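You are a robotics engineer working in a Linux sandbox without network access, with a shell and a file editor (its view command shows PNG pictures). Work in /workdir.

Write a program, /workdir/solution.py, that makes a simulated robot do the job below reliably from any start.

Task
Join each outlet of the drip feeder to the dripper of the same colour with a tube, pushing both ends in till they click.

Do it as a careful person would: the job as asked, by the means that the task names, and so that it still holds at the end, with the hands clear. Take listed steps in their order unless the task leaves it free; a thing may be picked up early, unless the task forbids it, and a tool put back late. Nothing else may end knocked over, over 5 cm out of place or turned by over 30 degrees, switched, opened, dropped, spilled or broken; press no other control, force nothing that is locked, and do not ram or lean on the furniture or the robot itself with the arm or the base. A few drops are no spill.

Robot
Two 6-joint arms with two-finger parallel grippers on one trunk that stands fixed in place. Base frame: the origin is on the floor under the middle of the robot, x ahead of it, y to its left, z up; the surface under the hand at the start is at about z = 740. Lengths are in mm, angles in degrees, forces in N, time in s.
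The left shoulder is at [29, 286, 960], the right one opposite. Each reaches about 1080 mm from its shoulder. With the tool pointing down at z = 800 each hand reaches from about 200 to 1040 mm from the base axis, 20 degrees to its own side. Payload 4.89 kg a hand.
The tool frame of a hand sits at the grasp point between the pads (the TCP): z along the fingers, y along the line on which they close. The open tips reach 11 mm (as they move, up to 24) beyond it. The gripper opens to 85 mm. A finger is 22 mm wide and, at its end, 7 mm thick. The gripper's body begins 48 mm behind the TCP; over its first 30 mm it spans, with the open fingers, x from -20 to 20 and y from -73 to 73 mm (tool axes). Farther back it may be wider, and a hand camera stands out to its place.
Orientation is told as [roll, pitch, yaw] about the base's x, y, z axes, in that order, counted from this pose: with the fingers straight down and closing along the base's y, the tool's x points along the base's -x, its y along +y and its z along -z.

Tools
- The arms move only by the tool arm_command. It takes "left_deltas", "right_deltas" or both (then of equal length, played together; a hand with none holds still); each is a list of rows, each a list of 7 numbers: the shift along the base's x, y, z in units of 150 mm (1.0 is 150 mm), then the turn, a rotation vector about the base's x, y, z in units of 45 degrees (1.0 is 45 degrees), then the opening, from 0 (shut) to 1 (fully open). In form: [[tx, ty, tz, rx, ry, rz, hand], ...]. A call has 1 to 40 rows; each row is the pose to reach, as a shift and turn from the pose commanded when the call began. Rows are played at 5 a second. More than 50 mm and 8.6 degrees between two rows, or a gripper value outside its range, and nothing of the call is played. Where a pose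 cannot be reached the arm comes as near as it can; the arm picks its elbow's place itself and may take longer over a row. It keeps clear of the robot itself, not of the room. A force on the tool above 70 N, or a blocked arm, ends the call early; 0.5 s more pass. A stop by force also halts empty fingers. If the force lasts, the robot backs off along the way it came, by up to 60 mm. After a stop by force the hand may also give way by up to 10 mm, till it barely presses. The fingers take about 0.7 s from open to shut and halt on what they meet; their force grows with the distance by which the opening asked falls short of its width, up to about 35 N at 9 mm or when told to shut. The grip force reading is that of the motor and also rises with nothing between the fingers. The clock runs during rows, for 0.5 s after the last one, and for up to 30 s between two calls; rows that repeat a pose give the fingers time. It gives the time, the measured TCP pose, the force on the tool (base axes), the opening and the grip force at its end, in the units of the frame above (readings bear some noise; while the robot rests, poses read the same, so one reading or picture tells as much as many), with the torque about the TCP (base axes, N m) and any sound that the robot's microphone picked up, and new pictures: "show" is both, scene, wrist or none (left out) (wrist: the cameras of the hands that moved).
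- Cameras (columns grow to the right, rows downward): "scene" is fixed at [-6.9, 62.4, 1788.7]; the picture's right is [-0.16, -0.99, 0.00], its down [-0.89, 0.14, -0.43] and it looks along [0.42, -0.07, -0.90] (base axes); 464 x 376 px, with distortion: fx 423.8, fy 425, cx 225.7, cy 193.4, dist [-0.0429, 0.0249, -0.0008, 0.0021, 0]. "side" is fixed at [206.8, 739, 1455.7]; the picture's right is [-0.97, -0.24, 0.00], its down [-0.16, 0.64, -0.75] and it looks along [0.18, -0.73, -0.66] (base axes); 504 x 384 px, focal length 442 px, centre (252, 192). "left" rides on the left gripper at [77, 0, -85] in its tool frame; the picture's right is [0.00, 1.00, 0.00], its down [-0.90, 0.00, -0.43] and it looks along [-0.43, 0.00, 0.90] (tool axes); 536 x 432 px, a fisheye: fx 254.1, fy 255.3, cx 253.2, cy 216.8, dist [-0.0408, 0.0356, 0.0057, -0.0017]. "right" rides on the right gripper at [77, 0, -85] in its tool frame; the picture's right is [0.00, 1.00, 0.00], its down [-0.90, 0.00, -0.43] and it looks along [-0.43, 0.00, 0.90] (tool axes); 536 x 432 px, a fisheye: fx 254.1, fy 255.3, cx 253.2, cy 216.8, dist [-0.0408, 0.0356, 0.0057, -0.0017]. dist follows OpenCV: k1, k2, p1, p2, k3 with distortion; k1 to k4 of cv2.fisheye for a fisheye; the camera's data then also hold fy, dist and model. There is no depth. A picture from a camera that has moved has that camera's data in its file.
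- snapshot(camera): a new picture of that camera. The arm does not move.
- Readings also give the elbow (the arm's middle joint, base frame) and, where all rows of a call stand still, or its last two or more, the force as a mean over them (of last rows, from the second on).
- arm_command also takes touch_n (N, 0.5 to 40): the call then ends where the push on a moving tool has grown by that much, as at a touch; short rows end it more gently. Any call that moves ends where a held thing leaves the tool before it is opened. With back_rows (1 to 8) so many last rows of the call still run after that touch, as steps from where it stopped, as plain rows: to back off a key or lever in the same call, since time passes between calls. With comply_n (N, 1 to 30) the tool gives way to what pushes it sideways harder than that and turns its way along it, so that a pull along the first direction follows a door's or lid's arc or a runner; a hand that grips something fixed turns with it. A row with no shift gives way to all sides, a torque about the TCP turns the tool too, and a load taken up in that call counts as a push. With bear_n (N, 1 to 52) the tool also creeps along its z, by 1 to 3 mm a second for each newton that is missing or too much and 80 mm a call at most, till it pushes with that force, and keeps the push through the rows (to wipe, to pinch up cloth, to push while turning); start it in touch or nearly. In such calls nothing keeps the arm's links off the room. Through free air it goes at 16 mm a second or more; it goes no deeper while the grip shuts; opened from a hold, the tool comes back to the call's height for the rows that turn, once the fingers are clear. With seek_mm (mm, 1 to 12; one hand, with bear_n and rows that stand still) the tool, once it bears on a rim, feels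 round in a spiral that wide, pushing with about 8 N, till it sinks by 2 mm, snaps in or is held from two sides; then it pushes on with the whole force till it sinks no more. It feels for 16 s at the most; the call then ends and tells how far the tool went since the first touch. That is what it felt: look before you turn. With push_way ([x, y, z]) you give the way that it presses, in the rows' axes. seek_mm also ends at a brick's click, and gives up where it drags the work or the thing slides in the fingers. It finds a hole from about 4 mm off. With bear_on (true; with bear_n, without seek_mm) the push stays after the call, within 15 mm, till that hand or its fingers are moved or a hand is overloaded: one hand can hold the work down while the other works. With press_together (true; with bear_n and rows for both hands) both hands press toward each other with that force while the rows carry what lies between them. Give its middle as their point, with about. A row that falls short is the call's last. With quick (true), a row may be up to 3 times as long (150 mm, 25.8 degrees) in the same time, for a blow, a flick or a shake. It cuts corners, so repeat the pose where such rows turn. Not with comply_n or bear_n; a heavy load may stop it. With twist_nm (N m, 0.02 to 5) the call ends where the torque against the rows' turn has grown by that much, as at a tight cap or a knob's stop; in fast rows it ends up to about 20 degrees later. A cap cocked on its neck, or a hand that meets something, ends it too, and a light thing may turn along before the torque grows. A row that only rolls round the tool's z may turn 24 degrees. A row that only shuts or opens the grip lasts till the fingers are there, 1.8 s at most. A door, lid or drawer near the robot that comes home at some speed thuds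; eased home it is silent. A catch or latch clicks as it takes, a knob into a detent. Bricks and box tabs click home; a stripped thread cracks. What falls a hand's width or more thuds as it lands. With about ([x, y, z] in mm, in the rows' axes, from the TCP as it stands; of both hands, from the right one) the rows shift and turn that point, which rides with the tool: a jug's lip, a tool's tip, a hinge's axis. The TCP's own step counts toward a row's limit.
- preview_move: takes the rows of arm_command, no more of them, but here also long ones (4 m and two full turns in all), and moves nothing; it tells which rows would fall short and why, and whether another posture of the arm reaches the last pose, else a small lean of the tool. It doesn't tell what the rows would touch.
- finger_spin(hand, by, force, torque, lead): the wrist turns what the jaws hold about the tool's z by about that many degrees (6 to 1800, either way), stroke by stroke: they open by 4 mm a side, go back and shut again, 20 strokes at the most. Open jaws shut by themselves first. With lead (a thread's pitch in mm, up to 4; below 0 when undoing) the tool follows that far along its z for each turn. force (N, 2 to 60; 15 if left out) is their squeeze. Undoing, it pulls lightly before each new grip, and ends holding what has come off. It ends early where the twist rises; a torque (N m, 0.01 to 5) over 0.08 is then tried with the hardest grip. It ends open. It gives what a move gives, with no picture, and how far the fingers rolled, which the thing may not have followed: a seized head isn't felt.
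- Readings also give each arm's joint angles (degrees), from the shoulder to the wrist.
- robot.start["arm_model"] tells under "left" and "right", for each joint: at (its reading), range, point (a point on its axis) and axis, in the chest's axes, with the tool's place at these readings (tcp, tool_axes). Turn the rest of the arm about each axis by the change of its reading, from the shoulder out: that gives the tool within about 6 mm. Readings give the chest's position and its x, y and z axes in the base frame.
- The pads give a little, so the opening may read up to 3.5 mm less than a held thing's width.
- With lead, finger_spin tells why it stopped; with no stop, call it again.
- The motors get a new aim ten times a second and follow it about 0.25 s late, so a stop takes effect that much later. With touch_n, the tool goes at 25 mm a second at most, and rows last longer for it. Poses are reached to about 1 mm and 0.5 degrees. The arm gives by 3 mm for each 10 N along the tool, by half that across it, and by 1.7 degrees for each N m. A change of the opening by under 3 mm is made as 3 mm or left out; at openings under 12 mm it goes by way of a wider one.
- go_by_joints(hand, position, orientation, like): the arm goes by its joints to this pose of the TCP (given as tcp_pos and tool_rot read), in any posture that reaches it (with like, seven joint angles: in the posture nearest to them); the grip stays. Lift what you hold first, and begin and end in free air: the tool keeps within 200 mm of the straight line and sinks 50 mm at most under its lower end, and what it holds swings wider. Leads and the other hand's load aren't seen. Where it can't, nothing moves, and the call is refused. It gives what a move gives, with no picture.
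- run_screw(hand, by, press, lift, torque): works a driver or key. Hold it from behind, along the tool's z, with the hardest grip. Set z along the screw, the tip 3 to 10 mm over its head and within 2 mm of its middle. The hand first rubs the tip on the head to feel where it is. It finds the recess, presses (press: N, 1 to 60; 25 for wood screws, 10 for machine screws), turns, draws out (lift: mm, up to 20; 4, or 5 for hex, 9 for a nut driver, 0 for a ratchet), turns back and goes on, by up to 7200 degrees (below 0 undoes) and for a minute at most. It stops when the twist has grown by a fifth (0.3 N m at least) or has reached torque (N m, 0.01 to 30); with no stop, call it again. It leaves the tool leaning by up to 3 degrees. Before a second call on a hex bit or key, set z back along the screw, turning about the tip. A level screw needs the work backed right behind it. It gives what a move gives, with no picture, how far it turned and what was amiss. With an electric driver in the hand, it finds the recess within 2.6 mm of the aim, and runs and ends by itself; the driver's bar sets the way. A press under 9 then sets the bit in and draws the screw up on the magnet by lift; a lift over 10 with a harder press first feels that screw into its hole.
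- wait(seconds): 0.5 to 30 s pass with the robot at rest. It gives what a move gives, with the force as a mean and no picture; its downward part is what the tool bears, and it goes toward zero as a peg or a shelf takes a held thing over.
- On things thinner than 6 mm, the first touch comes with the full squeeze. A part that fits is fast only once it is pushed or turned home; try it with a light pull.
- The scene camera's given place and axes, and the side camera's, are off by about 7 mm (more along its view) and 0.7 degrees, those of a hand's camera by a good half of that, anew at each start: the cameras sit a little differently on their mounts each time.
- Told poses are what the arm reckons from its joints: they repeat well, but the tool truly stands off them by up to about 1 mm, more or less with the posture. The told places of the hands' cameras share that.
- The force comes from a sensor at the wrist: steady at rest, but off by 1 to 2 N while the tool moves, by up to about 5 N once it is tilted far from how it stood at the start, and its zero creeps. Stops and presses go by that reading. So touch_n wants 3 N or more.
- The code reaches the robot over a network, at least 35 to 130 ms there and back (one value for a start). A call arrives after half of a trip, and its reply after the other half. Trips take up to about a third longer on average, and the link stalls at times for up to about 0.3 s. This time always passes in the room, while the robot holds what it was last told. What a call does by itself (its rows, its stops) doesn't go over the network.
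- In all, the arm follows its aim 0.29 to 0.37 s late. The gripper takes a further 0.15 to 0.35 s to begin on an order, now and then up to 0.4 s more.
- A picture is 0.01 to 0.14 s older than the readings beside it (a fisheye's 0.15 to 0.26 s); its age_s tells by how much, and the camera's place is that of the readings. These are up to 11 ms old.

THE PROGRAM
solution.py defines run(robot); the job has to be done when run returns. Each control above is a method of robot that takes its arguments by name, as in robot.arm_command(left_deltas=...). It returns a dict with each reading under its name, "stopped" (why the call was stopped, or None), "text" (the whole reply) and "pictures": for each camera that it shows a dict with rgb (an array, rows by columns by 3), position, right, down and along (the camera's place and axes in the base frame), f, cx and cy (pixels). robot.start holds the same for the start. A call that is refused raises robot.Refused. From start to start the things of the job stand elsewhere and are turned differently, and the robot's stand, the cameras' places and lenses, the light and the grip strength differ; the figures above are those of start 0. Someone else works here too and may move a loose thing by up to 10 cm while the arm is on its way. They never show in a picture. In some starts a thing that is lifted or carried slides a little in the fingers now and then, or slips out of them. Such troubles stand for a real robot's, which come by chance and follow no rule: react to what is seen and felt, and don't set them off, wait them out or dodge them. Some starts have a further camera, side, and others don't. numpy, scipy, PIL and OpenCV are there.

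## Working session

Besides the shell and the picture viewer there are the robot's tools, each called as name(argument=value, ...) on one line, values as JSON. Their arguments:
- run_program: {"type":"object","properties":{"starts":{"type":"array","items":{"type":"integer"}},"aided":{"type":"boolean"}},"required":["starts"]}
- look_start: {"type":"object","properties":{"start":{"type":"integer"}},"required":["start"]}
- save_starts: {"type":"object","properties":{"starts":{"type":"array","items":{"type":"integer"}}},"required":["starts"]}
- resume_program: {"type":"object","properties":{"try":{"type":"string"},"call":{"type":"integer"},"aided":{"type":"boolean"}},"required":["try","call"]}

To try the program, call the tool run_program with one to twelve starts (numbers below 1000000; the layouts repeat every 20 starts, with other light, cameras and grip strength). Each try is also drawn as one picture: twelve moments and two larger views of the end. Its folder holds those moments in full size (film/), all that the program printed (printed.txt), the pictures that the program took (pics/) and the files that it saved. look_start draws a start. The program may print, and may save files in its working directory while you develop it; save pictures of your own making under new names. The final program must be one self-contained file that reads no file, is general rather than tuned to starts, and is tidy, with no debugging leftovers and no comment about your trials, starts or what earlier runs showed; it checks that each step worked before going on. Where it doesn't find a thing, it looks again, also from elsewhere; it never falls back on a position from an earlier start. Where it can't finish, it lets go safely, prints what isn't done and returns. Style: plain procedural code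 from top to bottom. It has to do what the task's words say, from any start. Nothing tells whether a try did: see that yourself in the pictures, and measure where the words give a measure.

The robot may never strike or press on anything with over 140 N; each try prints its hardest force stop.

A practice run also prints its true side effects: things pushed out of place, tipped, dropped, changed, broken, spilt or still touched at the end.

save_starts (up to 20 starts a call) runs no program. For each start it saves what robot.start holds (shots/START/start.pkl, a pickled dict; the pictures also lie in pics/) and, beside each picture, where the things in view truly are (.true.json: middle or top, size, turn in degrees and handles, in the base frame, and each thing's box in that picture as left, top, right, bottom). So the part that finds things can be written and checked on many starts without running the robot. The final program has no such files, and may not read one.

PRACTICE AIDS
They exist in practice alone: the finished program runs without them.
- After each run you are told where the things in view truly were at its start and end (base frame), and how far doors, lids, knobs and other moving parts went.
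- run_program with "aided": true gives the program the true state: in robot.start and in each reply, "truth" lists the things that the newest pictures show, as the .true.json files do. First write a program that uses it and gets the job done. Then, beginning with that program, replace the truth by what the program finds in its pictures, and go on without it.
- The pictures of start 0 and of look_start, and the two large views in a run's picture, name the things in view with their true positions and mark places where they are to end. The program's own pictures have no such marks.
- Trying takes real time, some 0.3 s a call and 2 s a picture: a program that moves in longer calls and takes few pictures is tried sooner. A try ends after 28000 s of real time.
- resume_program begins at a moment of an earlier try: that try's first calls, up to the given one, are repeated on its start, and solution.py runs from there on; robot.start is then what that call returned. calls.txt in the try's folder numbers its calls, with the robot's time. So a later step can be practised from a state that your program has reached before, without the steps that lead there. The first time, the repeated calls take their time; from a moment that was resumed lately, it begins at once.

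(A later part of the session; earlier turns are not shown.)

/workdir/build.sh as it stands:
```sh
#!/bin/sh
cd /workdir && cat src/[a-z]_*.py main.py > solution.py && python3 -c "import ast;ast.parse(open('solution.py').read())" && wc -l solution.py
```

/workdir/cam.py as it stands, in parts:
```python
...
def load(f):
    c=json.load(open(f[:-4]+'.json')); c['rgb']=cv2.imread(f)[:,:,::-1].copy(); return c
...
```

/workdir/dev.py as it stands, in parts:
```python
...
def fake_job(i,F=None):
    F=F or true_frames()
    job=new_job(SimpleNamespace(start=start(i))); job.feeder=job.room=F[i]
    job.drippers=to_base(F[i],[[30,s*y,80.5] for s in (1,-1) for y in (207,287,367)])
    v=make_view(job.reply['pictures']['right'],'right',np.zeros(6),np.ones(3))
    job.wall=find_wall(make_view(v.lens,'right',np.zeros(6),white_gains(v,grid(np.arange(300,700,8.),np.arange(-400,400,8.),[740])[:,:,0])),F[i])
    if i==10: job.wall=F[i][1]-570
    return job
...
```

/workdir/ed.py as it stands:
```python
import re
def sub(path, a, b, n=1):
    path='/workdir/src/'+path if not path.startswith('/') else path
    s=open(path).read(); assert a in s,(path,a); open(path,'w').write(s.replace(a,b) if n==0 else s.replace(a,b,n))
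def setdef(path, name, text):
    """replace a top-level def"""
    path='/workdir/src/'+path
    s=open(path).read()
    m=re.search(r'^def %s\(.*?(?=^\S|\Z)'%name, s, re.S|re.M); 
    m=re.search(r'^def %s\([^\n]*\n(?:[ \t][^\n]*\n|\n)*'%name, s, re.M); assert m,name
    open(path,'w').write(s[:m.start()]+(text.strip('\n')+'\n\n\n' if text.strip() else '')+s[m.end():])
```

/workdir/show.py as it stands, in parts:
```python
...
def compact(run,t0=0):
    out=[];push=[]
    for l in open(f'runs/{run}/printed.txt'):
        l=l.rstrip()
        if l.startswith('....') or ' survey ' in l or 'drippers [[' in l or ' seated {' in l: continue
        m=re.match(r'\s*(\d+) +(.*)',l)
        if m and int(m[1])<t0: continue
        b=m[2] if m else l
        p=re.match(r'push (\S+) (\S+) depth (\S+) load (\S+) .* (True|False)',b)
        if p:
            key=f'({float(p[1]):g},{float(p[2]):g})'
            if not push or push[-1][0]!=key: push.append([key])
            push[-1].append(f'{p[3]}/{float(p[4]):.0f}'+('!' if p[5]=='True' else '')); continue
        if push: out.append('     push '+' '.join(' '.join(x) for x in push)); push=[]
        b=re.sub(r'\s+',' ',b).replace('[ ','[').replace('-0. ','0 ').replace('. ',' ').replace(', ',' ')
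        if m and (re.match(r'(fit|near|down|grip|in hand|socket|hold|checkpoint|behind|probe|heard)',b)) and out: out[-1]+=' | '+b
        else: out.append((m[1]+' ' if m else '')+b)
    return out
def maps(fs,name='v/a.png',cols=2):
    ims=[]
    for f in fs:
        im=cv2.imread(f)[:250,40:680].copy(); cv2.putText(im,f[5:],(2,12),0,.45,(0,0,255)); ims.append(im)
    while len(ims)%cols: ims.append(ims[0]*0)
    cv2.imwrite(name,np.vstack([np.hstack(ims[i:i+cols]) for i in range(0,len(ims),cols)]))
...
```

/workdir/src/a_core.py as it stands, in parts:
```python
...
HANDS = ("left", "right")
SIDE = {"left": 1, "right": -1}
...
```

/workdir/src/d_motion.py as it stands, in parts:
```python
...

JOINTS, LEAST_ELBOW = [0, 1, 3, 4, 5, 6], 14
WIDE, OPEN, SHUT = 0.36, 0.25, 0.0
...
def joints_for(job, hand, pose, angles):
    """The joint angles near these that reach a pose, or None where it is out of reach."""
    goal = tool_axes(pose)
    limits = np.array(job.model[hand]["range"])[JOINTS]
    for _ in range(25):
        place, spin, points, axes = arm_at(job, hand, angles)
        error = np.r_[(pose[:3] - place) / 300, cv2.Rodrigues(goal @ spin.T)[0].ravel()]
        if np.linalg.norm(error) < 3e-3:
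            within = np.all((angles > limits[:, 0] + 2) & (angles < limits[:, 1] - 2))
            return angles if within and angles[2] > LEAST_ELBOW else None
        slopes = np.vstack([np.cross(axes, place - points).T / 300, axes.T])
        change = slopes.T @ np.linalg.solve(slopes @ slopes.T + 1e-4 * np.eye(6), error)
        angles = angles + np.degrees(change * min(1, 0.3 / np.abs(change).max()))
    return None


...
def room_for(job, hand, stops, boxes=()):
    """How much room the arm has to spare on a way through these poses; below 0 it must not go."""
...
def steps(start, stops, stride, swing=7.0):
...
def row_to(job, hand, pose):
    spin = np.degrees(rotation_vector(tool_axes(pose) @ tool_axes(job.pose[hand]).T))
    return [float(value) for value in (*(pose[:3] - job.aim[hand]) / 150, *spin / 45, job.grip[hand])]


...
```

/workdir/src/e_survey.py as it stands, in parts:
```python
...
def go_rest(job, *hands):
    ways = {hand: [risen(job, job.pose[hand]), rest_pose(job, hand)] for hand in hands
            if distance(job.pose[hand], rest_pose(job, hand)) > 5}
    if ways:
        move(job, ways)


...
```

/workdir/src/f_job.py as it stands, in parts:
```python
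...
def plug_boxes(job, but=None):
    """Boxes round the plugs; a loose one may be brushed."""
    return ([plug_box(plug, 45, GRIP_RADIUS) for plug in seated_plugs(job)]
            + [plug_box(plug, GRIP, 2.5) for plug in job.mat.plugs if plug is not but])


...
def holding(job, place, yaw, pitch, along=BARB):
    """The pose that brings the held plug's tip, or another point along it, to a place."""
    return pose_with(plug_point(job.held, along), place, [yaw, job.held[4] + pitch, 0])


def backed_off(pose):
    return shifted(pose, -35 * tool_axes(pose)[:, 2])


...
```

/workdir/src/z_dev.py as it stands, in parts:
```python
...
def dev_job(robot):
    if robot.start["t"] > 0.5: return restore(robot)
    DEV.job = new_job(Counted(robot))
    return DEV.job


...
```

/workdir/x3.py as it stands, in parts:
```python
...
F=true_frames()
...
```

run_program(starts=[43,42])

```text
start 43: the program ran to its end; ended at 382 s after 251 calls; force stops 0; side effects: none; picture: runs/025_start43/film.png
truly, at the start (base frame, mm): drip tube middle [274.0, 190.0, 752.0]; tube end middle [253.0, 315.0, 755.0], turned 40.0 degrees; tube end middle [297.0, 314.0, 755.0], turned 32.0 degrees; drip tube middle [272.0, -95.0, 752.0]; tube end middle [251.0, 30.0, 755.0], turned 40.0 degrees; tube end middle [295.0, 29.0, 755.0], turned 32.0 degrees; drip tube middle [270.0, -380.0, 752.0]; tube end middle [249.0, -255.0, 755.0], turned 40.0 degrees; tube end middle [293.0, -256.0, 755.0], turned 32.0 degrees; drip tube middle [362.0, 189.0, 752.0]; tube end middle [341.0, 314.0, 755.0], turned 40.0 degrees; tube end middle [385.0, 314.0, 755.0], turned 32.0 degrees; drip tube middle [360.0, -96.0, 752.0]; tube end middle [339.0, 29.0, 755.0], turned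 40.0 degrees; tube end middle [383.0, 29.0, 755.0], turned 32.0 degrees; drip tube middle [358.0, -381.0, 752.0]
truly, at the end (base frame, mm): drip tube middle [274.0, 190.0, 752.0]; tube end middle [253.0, 315.0, 755.0], turned 23.0 degrees; tube end middle [297.0, 314.0, 756.0], turned 17.0 degrees; drip tube middle [363.0, 83.0, 853.0]; tube end middle [472.0, 142.0, 839.0], turned -116.0 degrees; tube end middle [432.0, -3.0, 791.0], turned -158.0 degrees; drip tube middle [269.0, -380.0, 752.0]; tube end middle [249.0, -255.0, 755.0], turned 22.0 degrees; tube end middle [288.0, -256.0, 756.0], turned 4.0 degrees; drip tube middle [362.0, 189.0, 752.0]; tube end middle [341.0, 314.0, 755.0], turned 23.0 degrees; tube end middle [385.0, 314.0, 755.0], turned 20.0 degrees; drip tube middle [405.0, 135.0, 833.0]; tube end middle [473.0, 301.0, 840.0], turned -123.0 degrees; tube end middle [431.0, -42.0, 791.0], turned 83.0 degrees; drip tube middle [328.0, -236.0, 762.0]
right_gripper_force: 0.0
right_joint angles: [11.9, -4.9, 0.0, 159.5, 155.8, 61.7, -77.4]
right_elbow: [23.1, -421.0, 1383.1]
right hand out of reach, approached as far as the arm can: row 3 (row 3: the arm would meet the robot's body; short by 4.0 mm and 0.0 degrees)
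right joints allow a turn about the tool's z of: [250.0, -90.0]
chest position: [0.1, 0.1, 960.0]
chest axes: [[1.0, 0.0, 0.0], [0.0, 1.0, 0.0], [0.0, 0.0, 1.0]]
Trouble: an arm fell short of its goal
................................................................................................................................................................................................................................................................................................................................................................................................................................................................................................................................................................................................................................................................................................................................................................................................................................................................................................................................................................................................................................................................................................................................................................................................................................................................................................................................................................................................................................................................................................................................................................................................................................................................................................................................................................................................................................................................................................................................................................................................................................................................................
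  382 filled [0, 3, 4, 6, 8]

start 42: the program ran to its end; ended at 839 s after 556 calls; force stops 0; side effects: none; picture: runs/025_start42/film.png
truly, at the start (base frame, mm): drip tube middle [467.0, 89.0, 752.0]; tube end middle [450.0, 214.0, 755.0], turned 38.0 degrees; tube end middle [494.0, 213.0, 755.0], turned 30.0 degrees; drip tube middle [455.0, -196.0, 752.0]; tube end middle [439.0, -70.0, 755.0], turned 38.0 degrees; tube end middle [483.0, -72.0, 755.0], turned 30.0 degrees; drip tube middle [444.0, -481.0, 752.0]; tube end middle [427.0, -355.0, 755.0], turned 38.0 degrees; tube end middle [471.0, -357.0, 755.0], turned 30.0 degrees; drip tube middle [555.0, 85.0, 752.0]; tube end middle [538.0, 211.0, 755.0], turned 38.0 degrees; tube end middle [582.0, 209.0, 755.0], turned 30.0 degrees; drip tube middle [543.0, -199.0, 752.0]; tube end middle [527.0, -74.0, 755.0], turned 38.0 degrees; tube end middle [571.0, -76.0, 755.0], turned 30.0 degrees; drip tube middle [532.0, -484.0, 752.0]
truly, at the end (base frame, mm): drip tube middle [503.0, -71.0, 803.0]; tube end middle [592.0, 32.0, 783.0], turned 149.0 degrees; tube end middle [616.0, -188.0, 791.0], turned -93.0 degrees; drip tube middle [556.0, -12.0, 819.0]; tube end middle [660.0, 34.0, 839.0], turned -121.0 degrees; tube end middle [620.0, -108.0, 791.0], turned 98.0 degrees; drip tube middle [652.0, -307.0, 815.0]; tube end middle [646.0, -371.0, 839.0], turned -21.0 degrees; tube end middle [614.0, -229.0, 791.0], turned 91.0 degrees; drip tube middle [555.0, 40.0, 832.0]; tube end middle [663.0, 113.0, 839.0], turned -142.0 degrees; tube end middle [621.0, -68.0, 791.0], turned 94.0 degrees; drip tube middle [597.0, 31.0, 822.0]; tube end middle [667.0, 193.0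, 839.0], turned -125.0 degrees; tube end middle [618.0, -148.0, 791.0], turned 81.0 degrees; drip tube middle [634.0, -367.0, 837.0]
 0.00 []
  825   seated {0: 1.159999966621399, 1: 1.1799999475479126, 2: 1.190000057220459, 3: 1.2000000476837158, 4: 1.2000000476837158, 5: 1.1699999570846558, 6: 0.8399999737739563, 8: 0.5, 9: 1.149999976158142, 10: 1.0700000524520874, 11: 0.0}
  825 over 0 tubes sure 1.00 [[129.0, 336.1, 6.5, 32.1, 0.0]]
  827 drag left [-36.8 293.4  24. ] [-182.1  -43.2   26. ] yaw -6 to 52
  833   grip 0.0 [-0.7  0.6  0.6]
Trouble: the fingers missed a tube
........................................................................................................................................................................................................................................................................................................................................................................................................................................................................................................................................................................................................................................................................................................................................................................................................................................................................................................................................................................................................................................................................................................................................................................................................................................................................................................................................................................................................................................................................................................................................................................................................................................................................................................................................................................................................................................................................................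........................................................................................................................................................................................
  839 filled [0, 1, 2, 3, 4, 5, 6, 8, 9, 10, 11]
```

```bash
cd /workdir; sed -i "s/if l.startswith('....')/if re.match(r'(left|right|chest|t:)',l) or l.startswith('....')/" show.py; python show.py 025_start43 | cut -c1-420; echo; python show.py 025_start42 | cut -c1-420
```

```text
59 checkpoint call 43
70 over 6 tubes sure 0.84 []
70 pick [-58.1 98.9 6.5 90.6 0.0] left 15 -10 90.0 | fit [-57.9 98.1 7.9 89.2 -0.5] match 0.91 | near [-57.7 98.5 7.2 89.1 -1.5] match 0.91 | near flat [-57.7 98.7 7.3 89.5 -0.0] match 0.91 | down [-0.3 -0.8 0.5 -0.2 -0.1 -0.2] [-0.1 0.1 1.3] | grip 12.8 held [-14.3 0 27.5 180 14.9] y 0.3
87 outlet 3 50 55 | in hand [0 -0.4 -0.8 0 2.4] tip -0.3 match 0.72 | socket [0 0.2 0.7] clarity 0.24 drift 0.4 | hold [-5.9 -10.7 42.4] [75 0 125.] -15 15 | probe [0 0.] 0
     push (0,0) 2.1/2 3.3/5 5.9/6 7.2/11 | heard snap
     push (0,0) 11.3/8! | checkpoint call 75
116 over 5 tubes sure 1.00 [[-100.1 81.5 6.5 75.6 0.0]]
116 pick [-100.1 81.5 6.5 75.6 0.0] left 32 0 75.0 | fit [-101.0 80.0 6.8 74.8 -3.7] match 0.90 | near [-100.2 81.7 5.7 75.9 -1.0] match 0.90 | near flat [-100.2 81.9 5.7 76.1 -0.0] match 0.90 | down [0.9 0.3 0.4 -0.1 0 0 ] [-0.5 0.2 1.4] | grip 12.8 held [-9.4 0 31.6 180 32 ] y 0.7
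136 dripper 2 yaw 52.5 room 11 height 56 | in hand [0 0.1 -0.4 0 2.4] tip 0.1 match 0.88 | socket [0.3 -0.1 0 ] clarity 0.63 drift -0.1 | probe [0 0.] 0
     push (0,0) 2.4/2 3.8/4 6.5/5 7.7/11 | heard snap
     push (0,0) 11.4/8! | checkpoint call 102
164 over 5 tubes sure 1.00 []
164 pick [-145.1 99.4 6.5 90.6 0.0] left 15 0 90.0 | fit [-145.4 98.4 7.5 89.4 -1.9] match 0.91 | near [-145.3 99.1 6.5 89.9 -1.8] match 0.93 | near flat [-145.2 99.4 6.6 90.0 -0.0] match 0.93 | down [0 -0.1 0.9 0.2 -0.1 -0.1] [-0.3 0.1 1.6] | grip 12.8 held [-14.1 0 25.7 180 14.8] y 0.1
181 outlet 4 50 55 | in hand [0 -0.1 -0.6 0 -0.6] tip -0.8 match 0.74 | socket [0 0.2 0.3] clarity 0.22 drift 0.1 | hold [-7.7 -10.7 41.3] [75 40 125.] -15 15 | probe [0 0.] 0
     push (0,0) 2.6/2 4.1/4 6.7/5 8.0/11 9.4/15 | heard snap
     push (0,0) 13.1/10! | checkpoint call 135
211 over 4 tubes sure 1.00 [[-198.4 167.8 6.5 90.6 0.0]]
211 pick [-198.4 167.8 6.5 90.6 0.0] left 32 0 90.0 | fit [-198.0 167.3 8.0 87.7 0.6] match 0.85 | near [-198.1 168.1 6.4 88.4 -1.4] match 0.90 | near flat [-198.1 168.5 6.3 88.3 -0.0] match 0.90 | down [0.1 1 0.6 0.3 -0.1 -0.2] [-0.6 0.2 2.1] | grip 13.1 held [-9.6 0 30.9 180 31.9] y 0.1
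227 dripper 0 yaw 52.5 room 11 height 110 | in hand [0 0.3 -0.1 0 1.5] tip 0.2 match 0.82 | socket [0.6 -0.5 0 ] clarity 0.66 drift -0.3 | probe [0 0.] 0
     push (0,0) 2.5/4 4.3/6 6.7/8 7.9/14 | heard snap
     push (0,0) 12.5/9! | checkpoint call 161
253 over 4 tubes sure 1.00 []
253 pick [-58.0 -184.6 6.5 90.6 0.0] right 15 0 90.0 | fit [-57.9 -186.3 8.4 87.9 -4.1] match 0.86 | near [-57.2 -184.3 6.5 89.3 -1.8] match 0.91 | near flat [-57.2 -184.2 6.6 89.5 -0.0] match 0.90 | down [0 -0.4 0 0.1 -0.3 0.1] [0.6 -0.8 -0.2] | grip 12.8 held [-14.6 0 25 180 15.2] y -0.0
268 outlet 0 50 55 | in hand [0 0.5 1.3 0 1.5] tip 1.6 match 0.87 | socket [0 0 0.4] clarity 0.52 drift -0.5 | hold [-5.4 11.8 42.7] [75 -42 125.] -15 15 | probe [0 0.] 0
     push (0,0) 2.6/-0 4.5/2 6.3/5 8.9/8 10.1/12 | heard snap
     push (0,0) 13.3/8! | checkpoint call 194
299 over 3 tubes sure 1.00 [[-148.0 -44.6 6.5 90.6 0.0]]
299 pick [-148.0 -44.6 6.5 90.6 0.0] right 28 5 90.0 | fit [-148.3 -43.2 5.7 91.9 -0.5] match 0.90
310 short t: 309.5
Trouble: an arm fell short of its goal
321 over 3 tubes sure 1.00 [[-148.0 -43.1 6.5 90.6 0.0]]
321 pick [-148.0 -43.1 6.5 90.6 0.0] right 28 5 90.0 | fit [-148.1 -43.6 5.9 91.5 -1.2] match 0.90
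332 short t: 332.4
Trouble: an arm fell short of its goal
343 over 3 tubes sure 1.00 [[-148.0 -44.6 6.5 90.6 0.0]]
343 pick [-148.0 -44.6 6.5 90.6 0.0] right 28 5 90.0 | fit [-148.1 -43.2 6.1 91.7 -0.7] match 0.90
353 short t: 353.4
Trouble: an arm fell short of its goal
364 over 3 tubes sure 1.00 [[-148.0 -43.1 6.5 90.6 0.0]]
364 pick [-148.0 -43.1 6.5 90.6 0.0] right 28 5 90.0 | fit [-148.2 -43.6 6.3 91.8 -0.3] match 0.89
374 short t: 374.3
Trouble: an arm fell short of its goal
382 filled [0 3 4 6 8]

57 checkpoint call 43
68 over 6 tubes sure 0.90 []
68 pick [-59.2 98.9 6.5 92.1 0.0] left 15 -10 90.0 | fit [-58.8 99.6 9.2 89.4 0.2] match 0.91 | near [-58.2 100.6 7.4 89.4 0.0] match 0.89 | near flat [-58.2 100.6 7.3 89.4 0.0] match 0.89 | down [-0.4 0.1 0.2 0.1 0.1 0 ] [-0.1 0.6 0.5] | grip 12.9 held [-13.5 0 27.3 180 15.1] y -0.0
85 outlet 3 50 55 | in hand [0 -0.8 0.9 0 1.2] tip 1.1 match 0.84 | socket [0 0.4 -0.1] clarity 0.28 drift 0.8 | hold [-5.4 -4.6 41.7] [75 0 125.] -15 15 | probe [0 0.] 0
     push (0,0) 2.7/1 4.2/4 6.4/5 7.6/9 8.9/15 | behind 7.4 [0 -0.5 0.4]
     push (9,0) 0.1/8 3.0/12 | heard snap
     push (9,0) 4.7/17! | checkpoint call 82
125 over 5 tubes sure 1.00 [[-102.2 80.4 6.5 77.1 0.0]]
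125 pick [-102.2 80.4 6.5 77.1 0.0] left 32 0 75.0 | fit [-101.6 81.7 7.8 74.5 -3.8] match 0.89 | near [-100.4 84.1 6.1 75.6 -1.4] match 0.89 | near flat [-100.3 84.4 6.2 75.7 -0.0] match 0.88 | down [0 0.1 -0.3 0 0.1 0.3] [0 1 0.5] | grip 12.9 held [-10.5 0 30.6 180 32.1] y -0.1
146 dripper 2 yaw 52.5 room 12 height 55 | in hand [0 -0.3 0 0 2.5] tip 0.5 match 0.88 | socket [0.9 0.1 0 ] clarity 0.63 drift 0.3 | probe [0 0.] 0
     push (0,0) 2.9/1 4.3/3 7.2/3 8.5/8 9.8/14 | heard snap
     push (0,0) 13.5/9! | checkpoint call 110
175 over 5 tubes sure 1.00 []
175 pick [-146.3 100.1 6.5 92.1 0.0] left 15 0 90.0 | fit [-146.3 99.8 8.5 89.7 -0.5] match 0.88 | near [-145.9 100.8 7.0 89.3 -1.3] match 0.93 | near flat [-145.9 100.9 7.1 89.4 -0.0] match 0.93 | down [-0.1 0 0.5 0 0 -0.3] [0 1.1 0.3] | grip 12.9 held [-14.1 0 25.3 180 15 ] y 0.0
192 outlet 4 50 55 | in hand [0 -0.8 -0.7 0 -2.1] tip -1.2 match 0.75 | socket [0 0.7 0.3] clarity 0.24 drift 0.8 | hold [-8.1 -8 41.2] [75 40 125.] -15 15 | probe [0 0.] 0
     push (0,0) 2.5/2 3.9/4 6.7/3 7.6/9 9.2/14 | heard snap
     push (0,0) 13.1/8! | checkpoint call 143
223 over 4 tubes sure 1.00 [[-199.9 167.1 6.5 92.1 0.0]]
223 pick [-199.9 167.1 6.5 92.1 0.0] left 32 0 90.0 | fit [-197.2 167.1 9.1 88.1 -1.4] match 0.86 | near [-197.4 168.3 7.4 88.6 -2.4] match 0.89 | near flat [-197.4 169.1 7.2 88.5 -0.0] match 0.89 | down [0.2 0.1 0.8 0.1 -0.3 -0.3] [0.2 1.6 -0.3] | grip 12.9 held [-10.4 0 31.4 180 31.7] y 0.3
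240 dripper 0 yaw 52.5 room 12 height 110 | in hand [0 -0.6 0.5 0 1.3] tip 0.7 match 0.78 | socket [0.6 0 0 ] clarity 0.70 drift 0.6 | probe [0 0.] 0
     push (0,0) 2.6/1 4.1/3 5.5/6 8.0/8 8.9/12 | heard snap
     push (0,0) 13.0/8! | checkpoint call 171
267 over 4 tubes sure 1.00 []
267 pick [-59.1 -186.3 6.5 92.1 0.0] right 15 0 90.0 | fit [-58.5 -186.6 8.0 89.1 -1.4] match 0.86 | near [-58.6 -186.7 7.4 88.9 -2.3] match 0.90 | near flat [-58.5 -186.5 7.6 88.9 -0.0] match 0.90 | down [0.3 0.2 -0.1 -0.1 0 -0.3] [-0.6 0.8 -0.2] | grip 13.3 held [-13.9 0 24.8 180 15 ] y 0.4
282 outlet 0 50 55 | in hand [0 -0.5 0.6 0 1.7] tip 1.0 match 0.80 | socket [0 0.6 0.3] clarity 0.58 drift 0.5 | hold [-8.1 17.6 41 ] [70 -40 125.] -10 25 | probe [0 0.] 0
     push (0,0) 2.0/2 2.9/5 5.8/8 6.9/12 | heard snap
     push (0,0) 11.2/8! | checkpoint call 203
314 over 3 tubes sure 1.00 [[-149.9 -45.6 6.5 92.1 0.0]]
314 pick [-149.9 -45.6 6.5 92.1 0.0] right 32 0 90.0 | fit [-150.8 -43.8 6.1 92.0 1.7] match 0.87 | near [-151.1 -44.7 6.1 91.3 -2.7] match 0.87 | near flat [-151.2 -44.3 6.3 91.6 -0.0] match 0.85 | down [0.4 -0.4 0.3 0.1 0.2 -0.2] [-1.5 0.5 -0.9] | grip 12.9 held [-10.6 0 31.6 180 32.2] y 0.4
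330 dripper 4 yaw 150.0 room 21 height 110 | in hand [0 -1.6 1.5 0 0.7] tip 1.6 match 0.85 | socket [-1.9 0.8 0 ] clarity 1.00 drift 1.6 | probe [0 0.] 0
     push (0,0) 2.0/3 3.2/5 5.4/6 6.7/10 7.9/15 | heard snap
     push (0,0) 11.6/12! | checkpoint call 232
368 over 3 tubes sure 1.00 []
368 drag right [-189.4 -236.1 24 ] [-166.6 -94.4 26 ] yaw 90 to 88 | grip 3.9 [-0.3 0.2 2.2] | checkpoint call 245
390 over 3 tubes sure 0.91 []
390 pick [-104.4 -60.5 6.5 84.6 0.0] right 15 0 82.5 | fit [-103.6 -60.3 7.6 82.7 2.1] match 0.88 | near [-103.8 -60.6 6.9 82.0 -1.3] match 0.92 | near flat [-103.8 -60.5 7.0 82.1 -0.0] match 0.92 | down [0.1 -0.1 0.4 -0.3 0.1 -0.1] [-0.4 0.5 -0.3] | grip 12.9 held [-14.1 0 25.4 180 15.1] y 0.3
405 outlet 1 50 55 | in hand [0 -0.5 1.6 0 3.4] tip 2.3 match 0.84 | socket [0 0.4 0.1] clarity 0.39 drift 0.5 | hold [-8.1 14.9 41.9] [70 0 125.] -10 25 | probe [0 0.] 0
     push (0,0) 2.1/3 3.3/5 6.0/7 7.5/11 | heard snap
     push (0,0) 11.0/8! | checkpoint call 278
436 over 2 tubes sure 1.00 [[-168.9 56.8 6.5 77.1 0.0]]
436 pick [-168.9 56.8 6.5 77.1 0.0] right 32 0 75.0 | fit [-168.6 57.7 7.4 77.8 -3.5] match 0.91 | near [-168.4 58.8 6.3 78.5 -2.4] match 0.90 | near flat [-168.2 59.4 6.3 78.2 -0.0] match 0.89 | down [-0.5 -0.3 0.6 -0.1 0.1 0 ] [-0.8 0.9 -0.4] | grip 12.9 held [-10.6 0 31.8 180 32 ] y -0.4
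452 dripper 3 yaw 157.5 room 18 height 110 | in hand [0 -1.9 1.6 0 1.7] tip 2.0 match 0.71 | socket [-2.2 1.1 0 ] clarity 0.69 drift 1.9 | probe [0 0.] 0
     push (0,0) 2.2/3 3.7/5 5.7/5 7.0/11 8.2/14 | heard snap
     push (0,0) 12.5/10! | checkpoint call 307
486 over 2 tubes sure 1.00 []
486 pick [-58.0 385.6 6.5 92.1 0.0] left 15 0 90.0 | fit [-58.4 383.1 10.3 88.7 -3.7] match 0.87 | near [-57.4 385.2 7.4 89.4 -1.8] match 0.92 | near flat [-57.4 385.3 7.6 89.5 -0.0] match 0.92 | down [-0.1 0.1 0.9 0.2 0.1 -0.1] [0.2 0.9 0.7] | grip 12.9 held [-13.9 0 25.4 180 15 ] y -0.1
501 outlet 5 50 55 | in hand [0 -0.4 1.4 0 3.1] tip 2.1 match 0.82 | socket [0 0.1 0.8] clarity 0.42 drift 0.4 | hold [-4.9 -6.4 39.8] [75 80 125.] -15 15 | probe [0 0.] 0
     push (0,0) 2.5/0 3.8/2 5.4/6 7.9/8 9.3/12 10.0/16 | heard snap
     push (0,0) 13.8/10! | checkpoint call 343
537 over 1 tubes sure 1.00 [[-110.6 334.1 6.5 62.1 0.0]]
537 pick [-110.6 334.1 6.5 62.1 0.0] left 32 0 60.0 | fit [-110.9 332.2 7.2 59.4 -7.2] match 0.86 | near [-109.9 333.9 6.2 60.0 -7.0] match 0.86 | near flat [-108.7 335.7 6.0 60.5 -0.0] match 0.83 | down [-0.1 -0.2 0.3 0.2 -0.2 0.3] [0.3 1 0.1] | grip 12.9 held [-10.4 0 31.5 180 31.7] y -0.0
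552 dripper 1 yaw 30.0 room 12 height 110 | in hand [0 -0.4 0.2 0 3.8] tip 1.0 match 0.87 | socket [0.8 -0.1 0 ] clarity 0.85 drift 0.4 | probe [0 0.] 0
     push (0,0) 2.6/-1 4.5/1 6.5/4 8.9/6 9.4/12 9.9/15 10.7/21 | behind 8.2 [-2 1.6 1.3]
     push (9,0) 0.4/8 1.7/13 | heard snap
     push (9,0) 5.4/12! | checkpoint call 379
589 over 1 tubes sure 1.00 []
589 pick [-146.5 385.3 6.5 92.1 0.0] left 15 0 90.0 | fit [-145.4 385.2 8.1 88.7 -1.5] match 0.89 | near [-144.9 386.5 6.5 88.9 -1.5] match 0.93 | near flat [-144.9 386.6 6.6 89.0 -0.0] match 0.93 | down [0.1 0.3 0 -0.2 -0.3 -0.1] [-0.3 1.2 0.5] | grip 12.9 held [-14 0 24.7 180 14.9] y 0.3
603 outlet 2 50 55 | in hand [0 -0.8 -0.5 0 -2.5] tip -1.0 match 0.84 | socket [0 0.4 0.7] clarity 0.23 drift 0.8 | hold [-5 -4.2 39.9] [75 -40 125.] -15 15 | probe [0 0.] 0
     push (0,0) 2.7/1 4.5/2 6.5/6 9.0/7 10.3/13 10.8/16 | behind 7.4 [0.3 -0.3 0.2]
     push (9,0) 0.1/9 0.4/19 0.9/24 1.7/25 (9,2) 2.1/25 | heard snap
     push (9,2) 5.8/15! | checkpoint call 423
649 over 0 tubes sure 1.00 [[-140.3 214.0 6.5 77.1 0.0]]
652 pick [-140.3 214.0 6.5 77.1 0.0] right 32 0 75.0 | fit [-138.6 213.2 5.6 70.8 -3.3] match 0.82 | near [-139.5 212.0 6.4 70.9 -3.7] match 0.86 | near flat [-139.2 212.9 6.5 71.1 -0.0] match 0.85 | down [0 0.8 0.4 0 -0.4 0 ] [-1.8 0.6 -0.2] | grip 12.9 held [-10.1 0 30.6 180 31.6] y -0.3
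666 dripper 5 yaw 142.5 room 9 height 53 | in hand [0 -1.2 1.8 0 2.5] tip 2.3 match 0.85 | socket [-1.9 0.1 0 ] clarity 0.48 drift 1.2 | probe [0 0.] 0
     push (0,0) 2.3/4 3.1/5 5.5/6 6.8/12 7.8/16 | behind 7.4 [-0.1 0.4 3 ]
     push (9,0) 0.1/6 0.5/15 | heard snap
     push (9,0) 4.9/13! | checkpoint call 459 | heard pop thud
709 over 0 tubes sure 1.00 [[-201.4 -13.8 6.5 54.6 0.0]]
709 pick [-201.4 -13.8 6.5 54.6 0.0] left 32 0 52.5 | fit [-199.6 -10.7 3.8 47.9 0.4] match 0.73 | near [-201.3 -12.8 5.8 48.3 -7.0] match 0.78 | near flat [-199.9 -11.3 5.6 47.9 -0.0] match 0.76 | down [0.4 -0.6 -0.5 0 0 0.3] [0 0.3 0.4] | grip 12.9 held [-10.6 0 31.4 180 32 ] y 0.6
722 dripper 1 yaw 30.0 room 12 height 110 | in hand [0 -0.6 -8 0 -17.9] tip -11.7 match 0.85
Trouble: a plug sat badly in the fingers
754 over 0 tubes sure 1.00 [[-206.4 -5.2 6.5 32.1 0.0]]
754 pick [-206.4 -5.2 6.5 32.1 0.0] left 32 0 30.0 | fit [-205.5 -0.8 3.0 33.2 -2.1] match 0.75 | near [-206.8 -1.4 4.2 33.3 -6.3] match 0.78 | near flat [-205.0 -0.2 3.8 33.5 -0.0] match 0.76 | down [-0.2 -0.4 0.7 0 0.1 0.2] [-0.7 -0.4 -0.1] | grip 13.3 held [-9.3 0 33.6 180 32.1] y 0.2
767 dripper 1 yaw 30.0 room 13 height 110 | in hand [0 -0.3 -8.2 0 -16 ] tip -11.5 match 0.87 | socket [3.4 -1.1 0 ] clarity 0.26 drift 0.3 | probe [0 0.] 0
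     push (0,0) -2.0/3 -0.5/3 2.0/6 3.6/9 8.5/4 8.5/8 8.7/14 15.6/3 | behind 0.0 [-0.9 2.1 -0.1]
     push (9,0) 0.7/7 1.4/16 1.7/24 1.8/28 (9,2) 2.3/28 10.9/-1
Trouble: a push was stopped: stopped in row 3 (left hand): the held thing left the tool; the commanded pose is now the measured one
811 short t: 810.7
Trouble: an arm fell short of its goal
820 over 0 tubes sure 0.00 []
825 over 0 tubes sure 1.00 [[129.0 336.1 6.5 32.1 0.0]]
827 drag left [-36.8 293.4 24 ] [-182.1 -43.2 26 ] yaw -6 to 52 | grip 0.0 [-0.7 0.6 0.6]
Trouble: the fingers missed a tube
839 filled [0 1 2 3 4 5 6 8 9 10 11]
```

View /workdir/runs/025_start42/film.png

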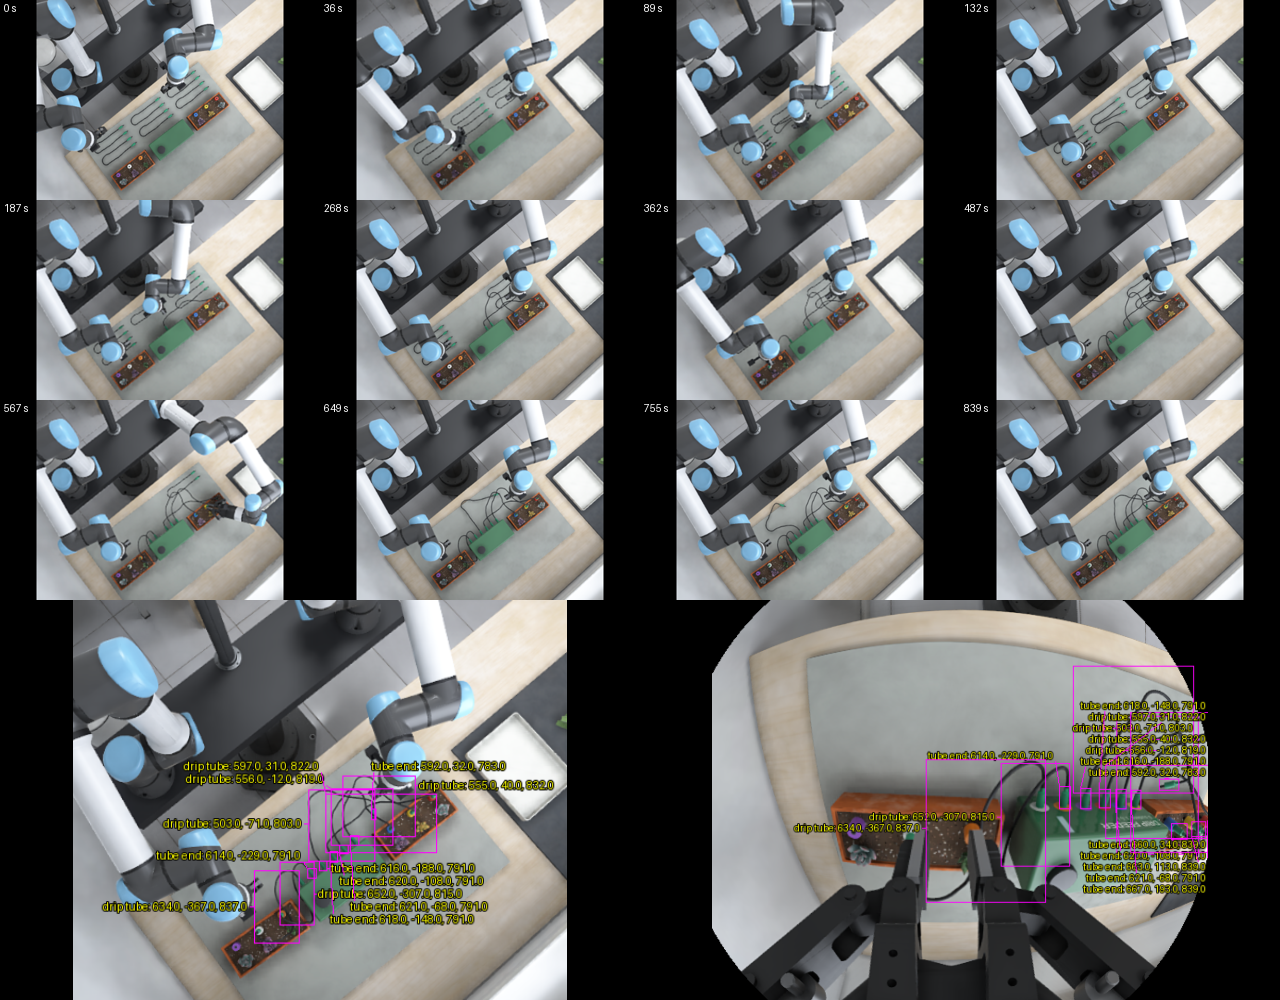

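```bash
cd /workdir && grep "seated {" runs/025_start42/printed.txt | python -c "
import sys,re
for l in sys.stdin:
    t,d=l.split('seated'); d=eval(d); print(t,{k:round(v,2) for k,v in d.items() if k>5 or v<.7})" | tail -9; grep -n " 70[0-9]\.\| 69[0-9]\." runs/025_start42/calls.txt | tail -12; ls runs/025_start42/pics | grep png | tail -32 | tr '\n' ' '
cp main.py main_full.py; cat > main.py <<'EOF'
def run(robot):
    job = dev_job(robot)
    job.room = job.feeder = np.array([440.5, -63.2, 749, -0.4])
    go_rest(job, *HANDS)
    rng = np.random.default_rng(0)
    out = []
    while len(out) < 260:
        hand = HANDS[len(out) % 2]
        if len(out) % 4 < 2:
            pose = np.array([rng.uniform(210, 340), SIDE[hand] * rng.uniform(60, 450), rng.uniform(775, 900), rng.choice([-90, 90]) + rng.uniform(-35, 35), rng.choice([0, 15, 32]), rng.uniform(-15, 15)])
        else:
            pose = np.array([rng.uniform(330, 500), SIDE[hand] * rng.uniform(150, 480), rng.uniform(850, 1000), -SIDE[hand] * rng.uniform(110, 175), rng.uniform(-58, -20), 0])
        a = job.joints[hand]; way = steps(job.pose[hand], [pose], 60, 14)
        for p in way:
            a = joints_for(job, hand, p, a)
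            if a is None: break
        if a is None or a[2] < 146: continue
        r = robot.preview_move(**{hand + "_deltas": [row_to(job, hand, p) for p in way]})
        out.append((hand, pose, a, {k: v for k, v in r.items() if k != "pictures"}))
    pickle.dump(out, open("previews.pkl", "wb"))
    print("." * 2000)
EOF
./build.sh
```

```text
  436    {6: 0.26, 8: 0.5, 10: 0.0}
  486    {6: 0.26, 8: 0.55, 9: 0.11, 10: 0.0}
  537    {6: 0.4, 8: 0.83, 9: 0.25, 10: 0.0}
  589    {6: 0.4, 7: 0.0, 8: 0.33, 9: 0.23, 10: 0.0}
  649    {6: 0.4, 7: 0.0, 8: 0.49, 9: 0.25, 10: 0.0}
  709    {6: 0.13, 7: 0.0, 8: 0.7, 9: 0.27, 10: 0.0, 11: 0.0}
  754    {6: 0.13, 8: 0.66, 9: 0.27, 10: 0.0, 11: 0.0}
  820    {6: 0.23, 8: 0.83, 9: 0.27, 10: 0.0, 11: 0.0}
  825    {6: 0.84, 8: 0.5, 9: 1.15, 10: 1.07, 11: 0.0}
455:455 694.7 s arm_command
456:456 695.9 s arm_command
457:457 697.0 s arm_command
458:458 698.3 s arm_command
459:459 699.5 s arm_command
460:460 703.0 s arm_command
461:461 706.4 s arm_command
462:462 707.5 s wait
463:463 707.6 s snapshot
464:464 708.8 s wait
465:465 709.0 s snapshot
466:466 709.6 s snapshot
391_left.png 394_left.png 400_left.png 422_left.png 424_right.png 425_scene.png 428_left.png 431_left.png 438_left.png 467_left.png 469_right.png 470_scene.png 474_right.png 477_right.png 484_right.png 505_left.png 507_right.png 508_scene.png 511_left.png 514_left.png 521_left.png 533_left.png 535_right.png 536_scene.png 539_left.png 542_left.png 549_left.png 583_left.png 585_right.png 588_left.png 590_right.png 591_scene.png 1381 solution.py
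```

run_program(starts=[3], aided=true)

```text
start 3: the program ran to its end; ended at 42 s after 261 calls; force stops 0; side effects: none; picture: runs/026_start3/film.png
truly, at the start (base frame, mm): drip tube middle [274.0, 190.0, 752.0]; tube end middle [253.0, 315.0, 755.0], turned 40.0 degrees; tube end middle [297.0, 314.0, 755.0], turned 32.0 degrees; drip tube middle [272.0, -95.0, 752.0]; tube end middle [251.0, 30.0, 755.0], turned 40.0 degrees; tube end middle [295.0, 29.0, 755.0], turned 32.0 degrees; drip tube middle [270.0, -380.0, 752.0]; tube end middle [249.0, -255.0, 755.0], turned 40.0 degrees; tube end middle [293.0, -256.0, 755.0], turned 32.0 degrees; drip tube middle [362.0, 189.0, 752.0]; tube end middle [341.0, 314.0, 755.0], turned 40.0 degrees; tube end middle [385.0, 314.0, 755.0], turned 32.0 degrees; drip tube middle [360.0, -96.0, 752.0]; tube end middle [339.0, 29.0, 755.0], turned 40.0 degrees; tube end middle [383.0, 29.0, 755.0], turned 32.0 degrees; drip tube middle [358.0, -381.0, 752.0]
truly, at the end (base frame, mm): drip tube middle [274.0, 190.0, 752.0]; tube end middle [253.0, 315.0, 755.0], turned 40.0 degrees; tube end middle [297.0, 314.0, 755.0], turned 32.0 degrees; drip tube middle [272.0, -95.0, 752.0]; tube end middle [251.0, 30.0, 755.0], turned 40.0 degrees; tube end middle [295.0, 29.0, 755.0], turned 32.0 degrees; drip tube middle [270.0, -380.0, 752.0]; tube end middle [249.0, -255.0, 755.0], turned 40.0 degrees; tube end middle [293.0, -256.0, 755.0], turned 32.0 degrees; drip tube middle [362.0, 189.0, 752.0]; tube end middle [341.0, 314.0, 755.0], turned 40.0 degrees; tube end middle [385.0, 314.0, 755.0], turned 32.0 degrees; drip tube middle [360.0, -96.0, 752.0]; tube end middle [339.0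, 29.0, 755.0], turned 40.0 degrees; tube end middle [383.0, 29.0, 755.0], turned 32.0 degrees; drip tube middle [358.0, -381.0, 752.0]
................................................................................................................................................................................................................................................................................................................................................................................................................................................................................................................................................................................................................................................................................................................................................................................................................................................................................................................................................................................................................................................................................................................................................................................................................................................................................................................................................................................................................................................................................................................................................................................................................................................................................................................................................................................................................................................................................................................................................................................................................................................................................
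```

```bash
cd /workdir && cp main_full.py main.py && python - <<'EOF'
import pickle,numpy as np,collections,re
np.set_printoptions(suppress=True,precision=0,linewidth=200)
o=pickle.load(open('runs/026_start3/previews.pkl','rb'))
print(o[0][3].keys())
c=collections.Counter(re.sub(r'[\d.]+','#',x[3]['text'])[:260] for x in o)
for k,v in c.most_common(6): print(v,repr(k))
bad=[x for x in o if 'short' in x[3]['text'] or 'body' in x[3]['text']]
print(len(bad))
for lo in range(146,163,2):
    s=[x for x in o if lo<=x[2][2]<lo+2]; print(lo,len(s),sum(any(x is b for b in bad) for x in s))
for x in sorted(bad,key=lambda x:x[2][2])[:14]: print(x[0],x[1],x[2])
EOF
```

```text
dict_keys(['stopped', 'text', 'every row is in reach', 'truth'])
220 'every row is in reach'
6 "left hand would fall short: row # (row #: the arm would meet the robot's body; short by # mm and # degrees; no clear posture reaches the last pose from here; it does with the tool turned by [#, #, #] degrees about the base axes)"
4 "right hand would fall short: row # (row #: the arm would meet the robot's body; short by # mm and # degrees; no clear posture reaches the last pose from here; it does with the tool turned by [#, -#, #] degrees about the base axes)"
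2 "right hand would fall short: row # (row #: the arm would meet the robot's body; short by # mm and # degrees; no clear posture reaches the last pose from here; it does with the tool turned by [-#, -#, #] degrees about the base axes)"
2 "left hand would fall short: row # (row #: the arm would meet the robot's body; short by # mm and # degrees; another posture of the arm reaches the last pose)"
2 "right hand would fall short: row #, # (row #: the arm would meet the robot's body; short by # mm and # degrees; no clear posture reaches the last pose from here; it does with the tool turned by [-#, #, -#] degrees about the base axes)"
40
146 34 0
148 30 0
150 43 0
152 36 1
154 28 1
156 33 3
158 28 7
160 28 28
162 0 0
right [ 246. -300.  865.  118.   32.   -1.] [ -32.  -31.  153.   94.   74. -155.]
right [ 271. -414.  863.   68.   15.    6.] [ -54.  -42.  156.  101.   80. -122.]
left [312. 418. 807. -89.  32.   5.] [ -59.  -12.  157.  119.   70. -154.]
right [ 289. -345.  843.  112.   32.  -15.] [ -50.  -27.  157.  101.   68. -172.]
left [221. 287. 867. -84.  32. -11.] [ -46.  -52.  157.   76.   72. -131.]
left [339. 274. 787. -95.  32.   4.] [ -26.    1.  159.  145.   61. -126.]
left [257. 426. 856. -59.  15.  -3.] [ -66.  -55.  159.   93.   79. -126.]
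right [ 241. -299.  841.  118.   15.   -1.] [ -21.  -39.  159.  110.   80. -140.]
right [ 320. -379.  834.   89.   32.  -12.] [ -57.  -26.  159.  111.   64. -155.]
left [222. 283. 879. 105.   0.  -9.] [  6. -51. 160. 116.  93. 110.]
right [ 278. -297.  825.   67.   15.   10.] [-22. -27. 160. 123.  75. -90.]
right [ 322. -356.  818.  112.   15.  -11.] [ -36.  -21.  160.  132.   73. -150.]
left [ 409.  325.  869. -166.  -33.    0.] [  -2.   -1.  160.  192.   97. -169.]
left [ 392.  433.  920. -132.  -45.    0.] [  -5.   -7.  160.  189.  119. -147.]
```

```bash
cd /workdir && python -c "
import cv2,numpy as np,show,glob
r='runs/025_start42/'
a=cv2.imread(r+'pics/484_right.png'); b=cv2.imread(r+'pics/505_left.png')
show.maps([r+'map_0648.png' if glob.glob(r+'map_0648.png') else sorted(glob.glob(r+'map_06*.png'))[0],sorted(glob.glob(r+'map_07*.png'))[0]],'v/m.png')
m=cv2.imread('v/m.png'); top=np.hstack([a,b]); top=np.pad(top,((0,0),(0,m.shape[1]-top.shape[1]),(0,0)))
cv2.imwrite('v/a.png',np.vstack([top,m]))"
```

```text
(no output)
```

View /workdir/v/a.png

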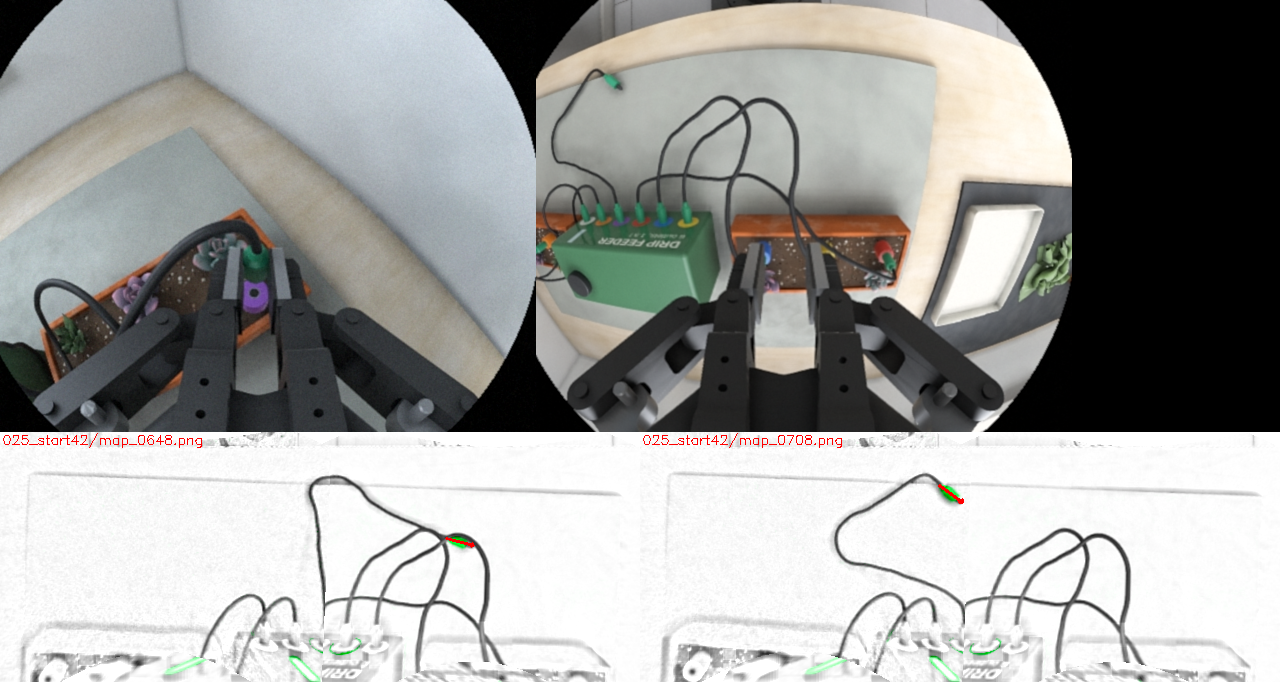

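```bash
cd /workdir && python - <<'EOF'
from ed import *
sub('d_motion.py','JOINTS, LEAST_ELBOW = [0, 1, 3, 4, 5, 6], 14','JOINTS, ELBOW_RANGE = [0, 1, 3, 4, 5, 6], (14, 153)')
sub('d_motion.py','return angles if within and angles[2] > LEAST_ELBOW else None','return angles if within and ELBOW_RANGE[0] < angles[2] < ELBOW_RANGE[1] else None')
EOF
cat > x5.py <<'EOF'
from x3 import *
for i in map(int,sys.argv[1:]):
    job=fake_job(i,F); f=F[i]; go_rest(job,*HANDS); out=[]
    job.held=np.array([-10,0,31.5,180,32.]); job.mat=SimpleNamespace(plugs=[])
    for n,filled in ((4,{0}),(3,{0,1,10}),(5,{0,1,2,9,10})):
        job.filled=filled; d=job.drippers[n]; s=''
        for yaw in range(-90,181,15):
            end=holding(job,d-10*Z,yaw,-90)
            way=[holding(job,d+110*Z-110*X,yaw,-70),holding(job,d+(50 if n==5 else 110)*Z,yaw,-90),end,backed_off(end)]
            r=room_for(job,'right',way,plug_boxes(job))
            s+='#' if r>8 else '+' if r>2 else '.' if r>-99 else ' '
            if yaw in(-15,75): s+='|'
        out.append(s)
    print('%2d'%i,f.round(),'wall %.0f'%(job.wall-f[1]),' [%s]'*3%tuple(out))
EOF
echo "yaws -90..-15 | 0..75 | 90..180  for white, orange, purple"; OMP_NUM_THREADS=1 python x5.py 0 1 2 3 4 5 6 7 8 9 > a.txt & OMP_NUM_THREADS=1 python x5.py 10 11 12 13 14 15 16 17 18 19 > b.txt; wait; cat a.txt b.txt
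```

```text
yaws -90..-15 | 0..75 | 90..180  for white, orange, purple
 0 [544. -20. 749.   1.] wall -556  [   ..#|#####+|+##### ] [....##|#+....|.....# ] [     .|+##+..|....#  ]
 1 [565. -97. 749.  -4.] wall -574  [.....#|#####+|+####  ] [...+##|#+....|....## ] [    ..|###...|...+   ]
 2 [ 626. -169.  749.   -2.] wall -570  [.....#|#####+|+####  ] [...+##|#+....|....+  ] [    ..|###...|...+   ]
 3 [441. -63. 749.  -0.] wall -622  [....##|#####+|+###   ] [....##|#+....|....+  ] [. ...#|###...|...    ]
 4 [482. -32. 749.   3.] wall -604  [....##|#####+|+####  ] [....##|##....|.....# ] [   ...|###+..|....   ]
 5 [570. -67. 749.   4.] wall -568  [  ...#|######|+##### ] [....##|##....|.....# ] [    ..|###+..|....#  ]
 6 [529.  20. 749.  -6.] wall -602  [....+#|#####+|+##### ] [...+##|#+....|....###] [    ..|###...|...+#  ]
 7 [557. -43. 749.  -2.] wall -590  [.....#|#####+|+##### ] [...+##|#+....|....+# ] [    ..|###...|...+#  ]
 8 [469. -11. 749.  -3.] wall -572  [. ...#|#####+|+####  ] [...+##|#+....|....## ] [    ..|###...|...+   ]
 9 [480. -47. 749.  -2.] wall -584  [.....#|#####+|+####  ] [...+##|#+....|....+# ] [    ..|###...|...+   ]
10 [ 512. -167.  749.    4.] wall -570  [.....#|######|+####  ] [....##|##+...|.....  ] [    ..|###+..|....   ]
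11 [532. -54. 749.  -4.] wall -576  [.....#|#####+|+####  ] [...+##|#+....|....## ] [    ..|###...|...+   ]
12 [493. -58. 749.  -2.] wall -572  [.....#|#####+|+####  ] [...+##|#+....|....+# ] [    ..|###...|...+   ]
13 [616. -74. 749.   3.] wall -608  [....##|#####+|+####  ] [....##|  ....|.....# ] [   ..+|###+..|....#  ]
14 [476. -71. 749.   1.] wall -562  [. ...#|#####+|+####  ] [....##|#+....|.....# ] [    ..|###...|....   ]
15 [538. -88. 749.  -0.] wall -602  [....##|#####+|+####  ] [....##|#+....|....+# ] [   ...|###...|....   ]
16 [449. -84. 749.   0.] wall -596  [....##|#####+|+###   ] [....##|#+....|....+  ] [   ...|###...|...    ]
17 [451. -70. 749.   1.] wall -568  [.....#|#####+|+###   ] [....##|#+....|....+  ] [    ..|###...|...    ]
18 [557. -46. 749.  -0.] wall -586  [.....#|#####+|+##### ] [....##|#+....|....+# ] [    ..|###...|....#  ]
19 [479.  -9. 749.   2.] wall -582  [.....#|#####+|+##### ] [....##|#+....|.....##] [    ..|###+..|....   ]
```

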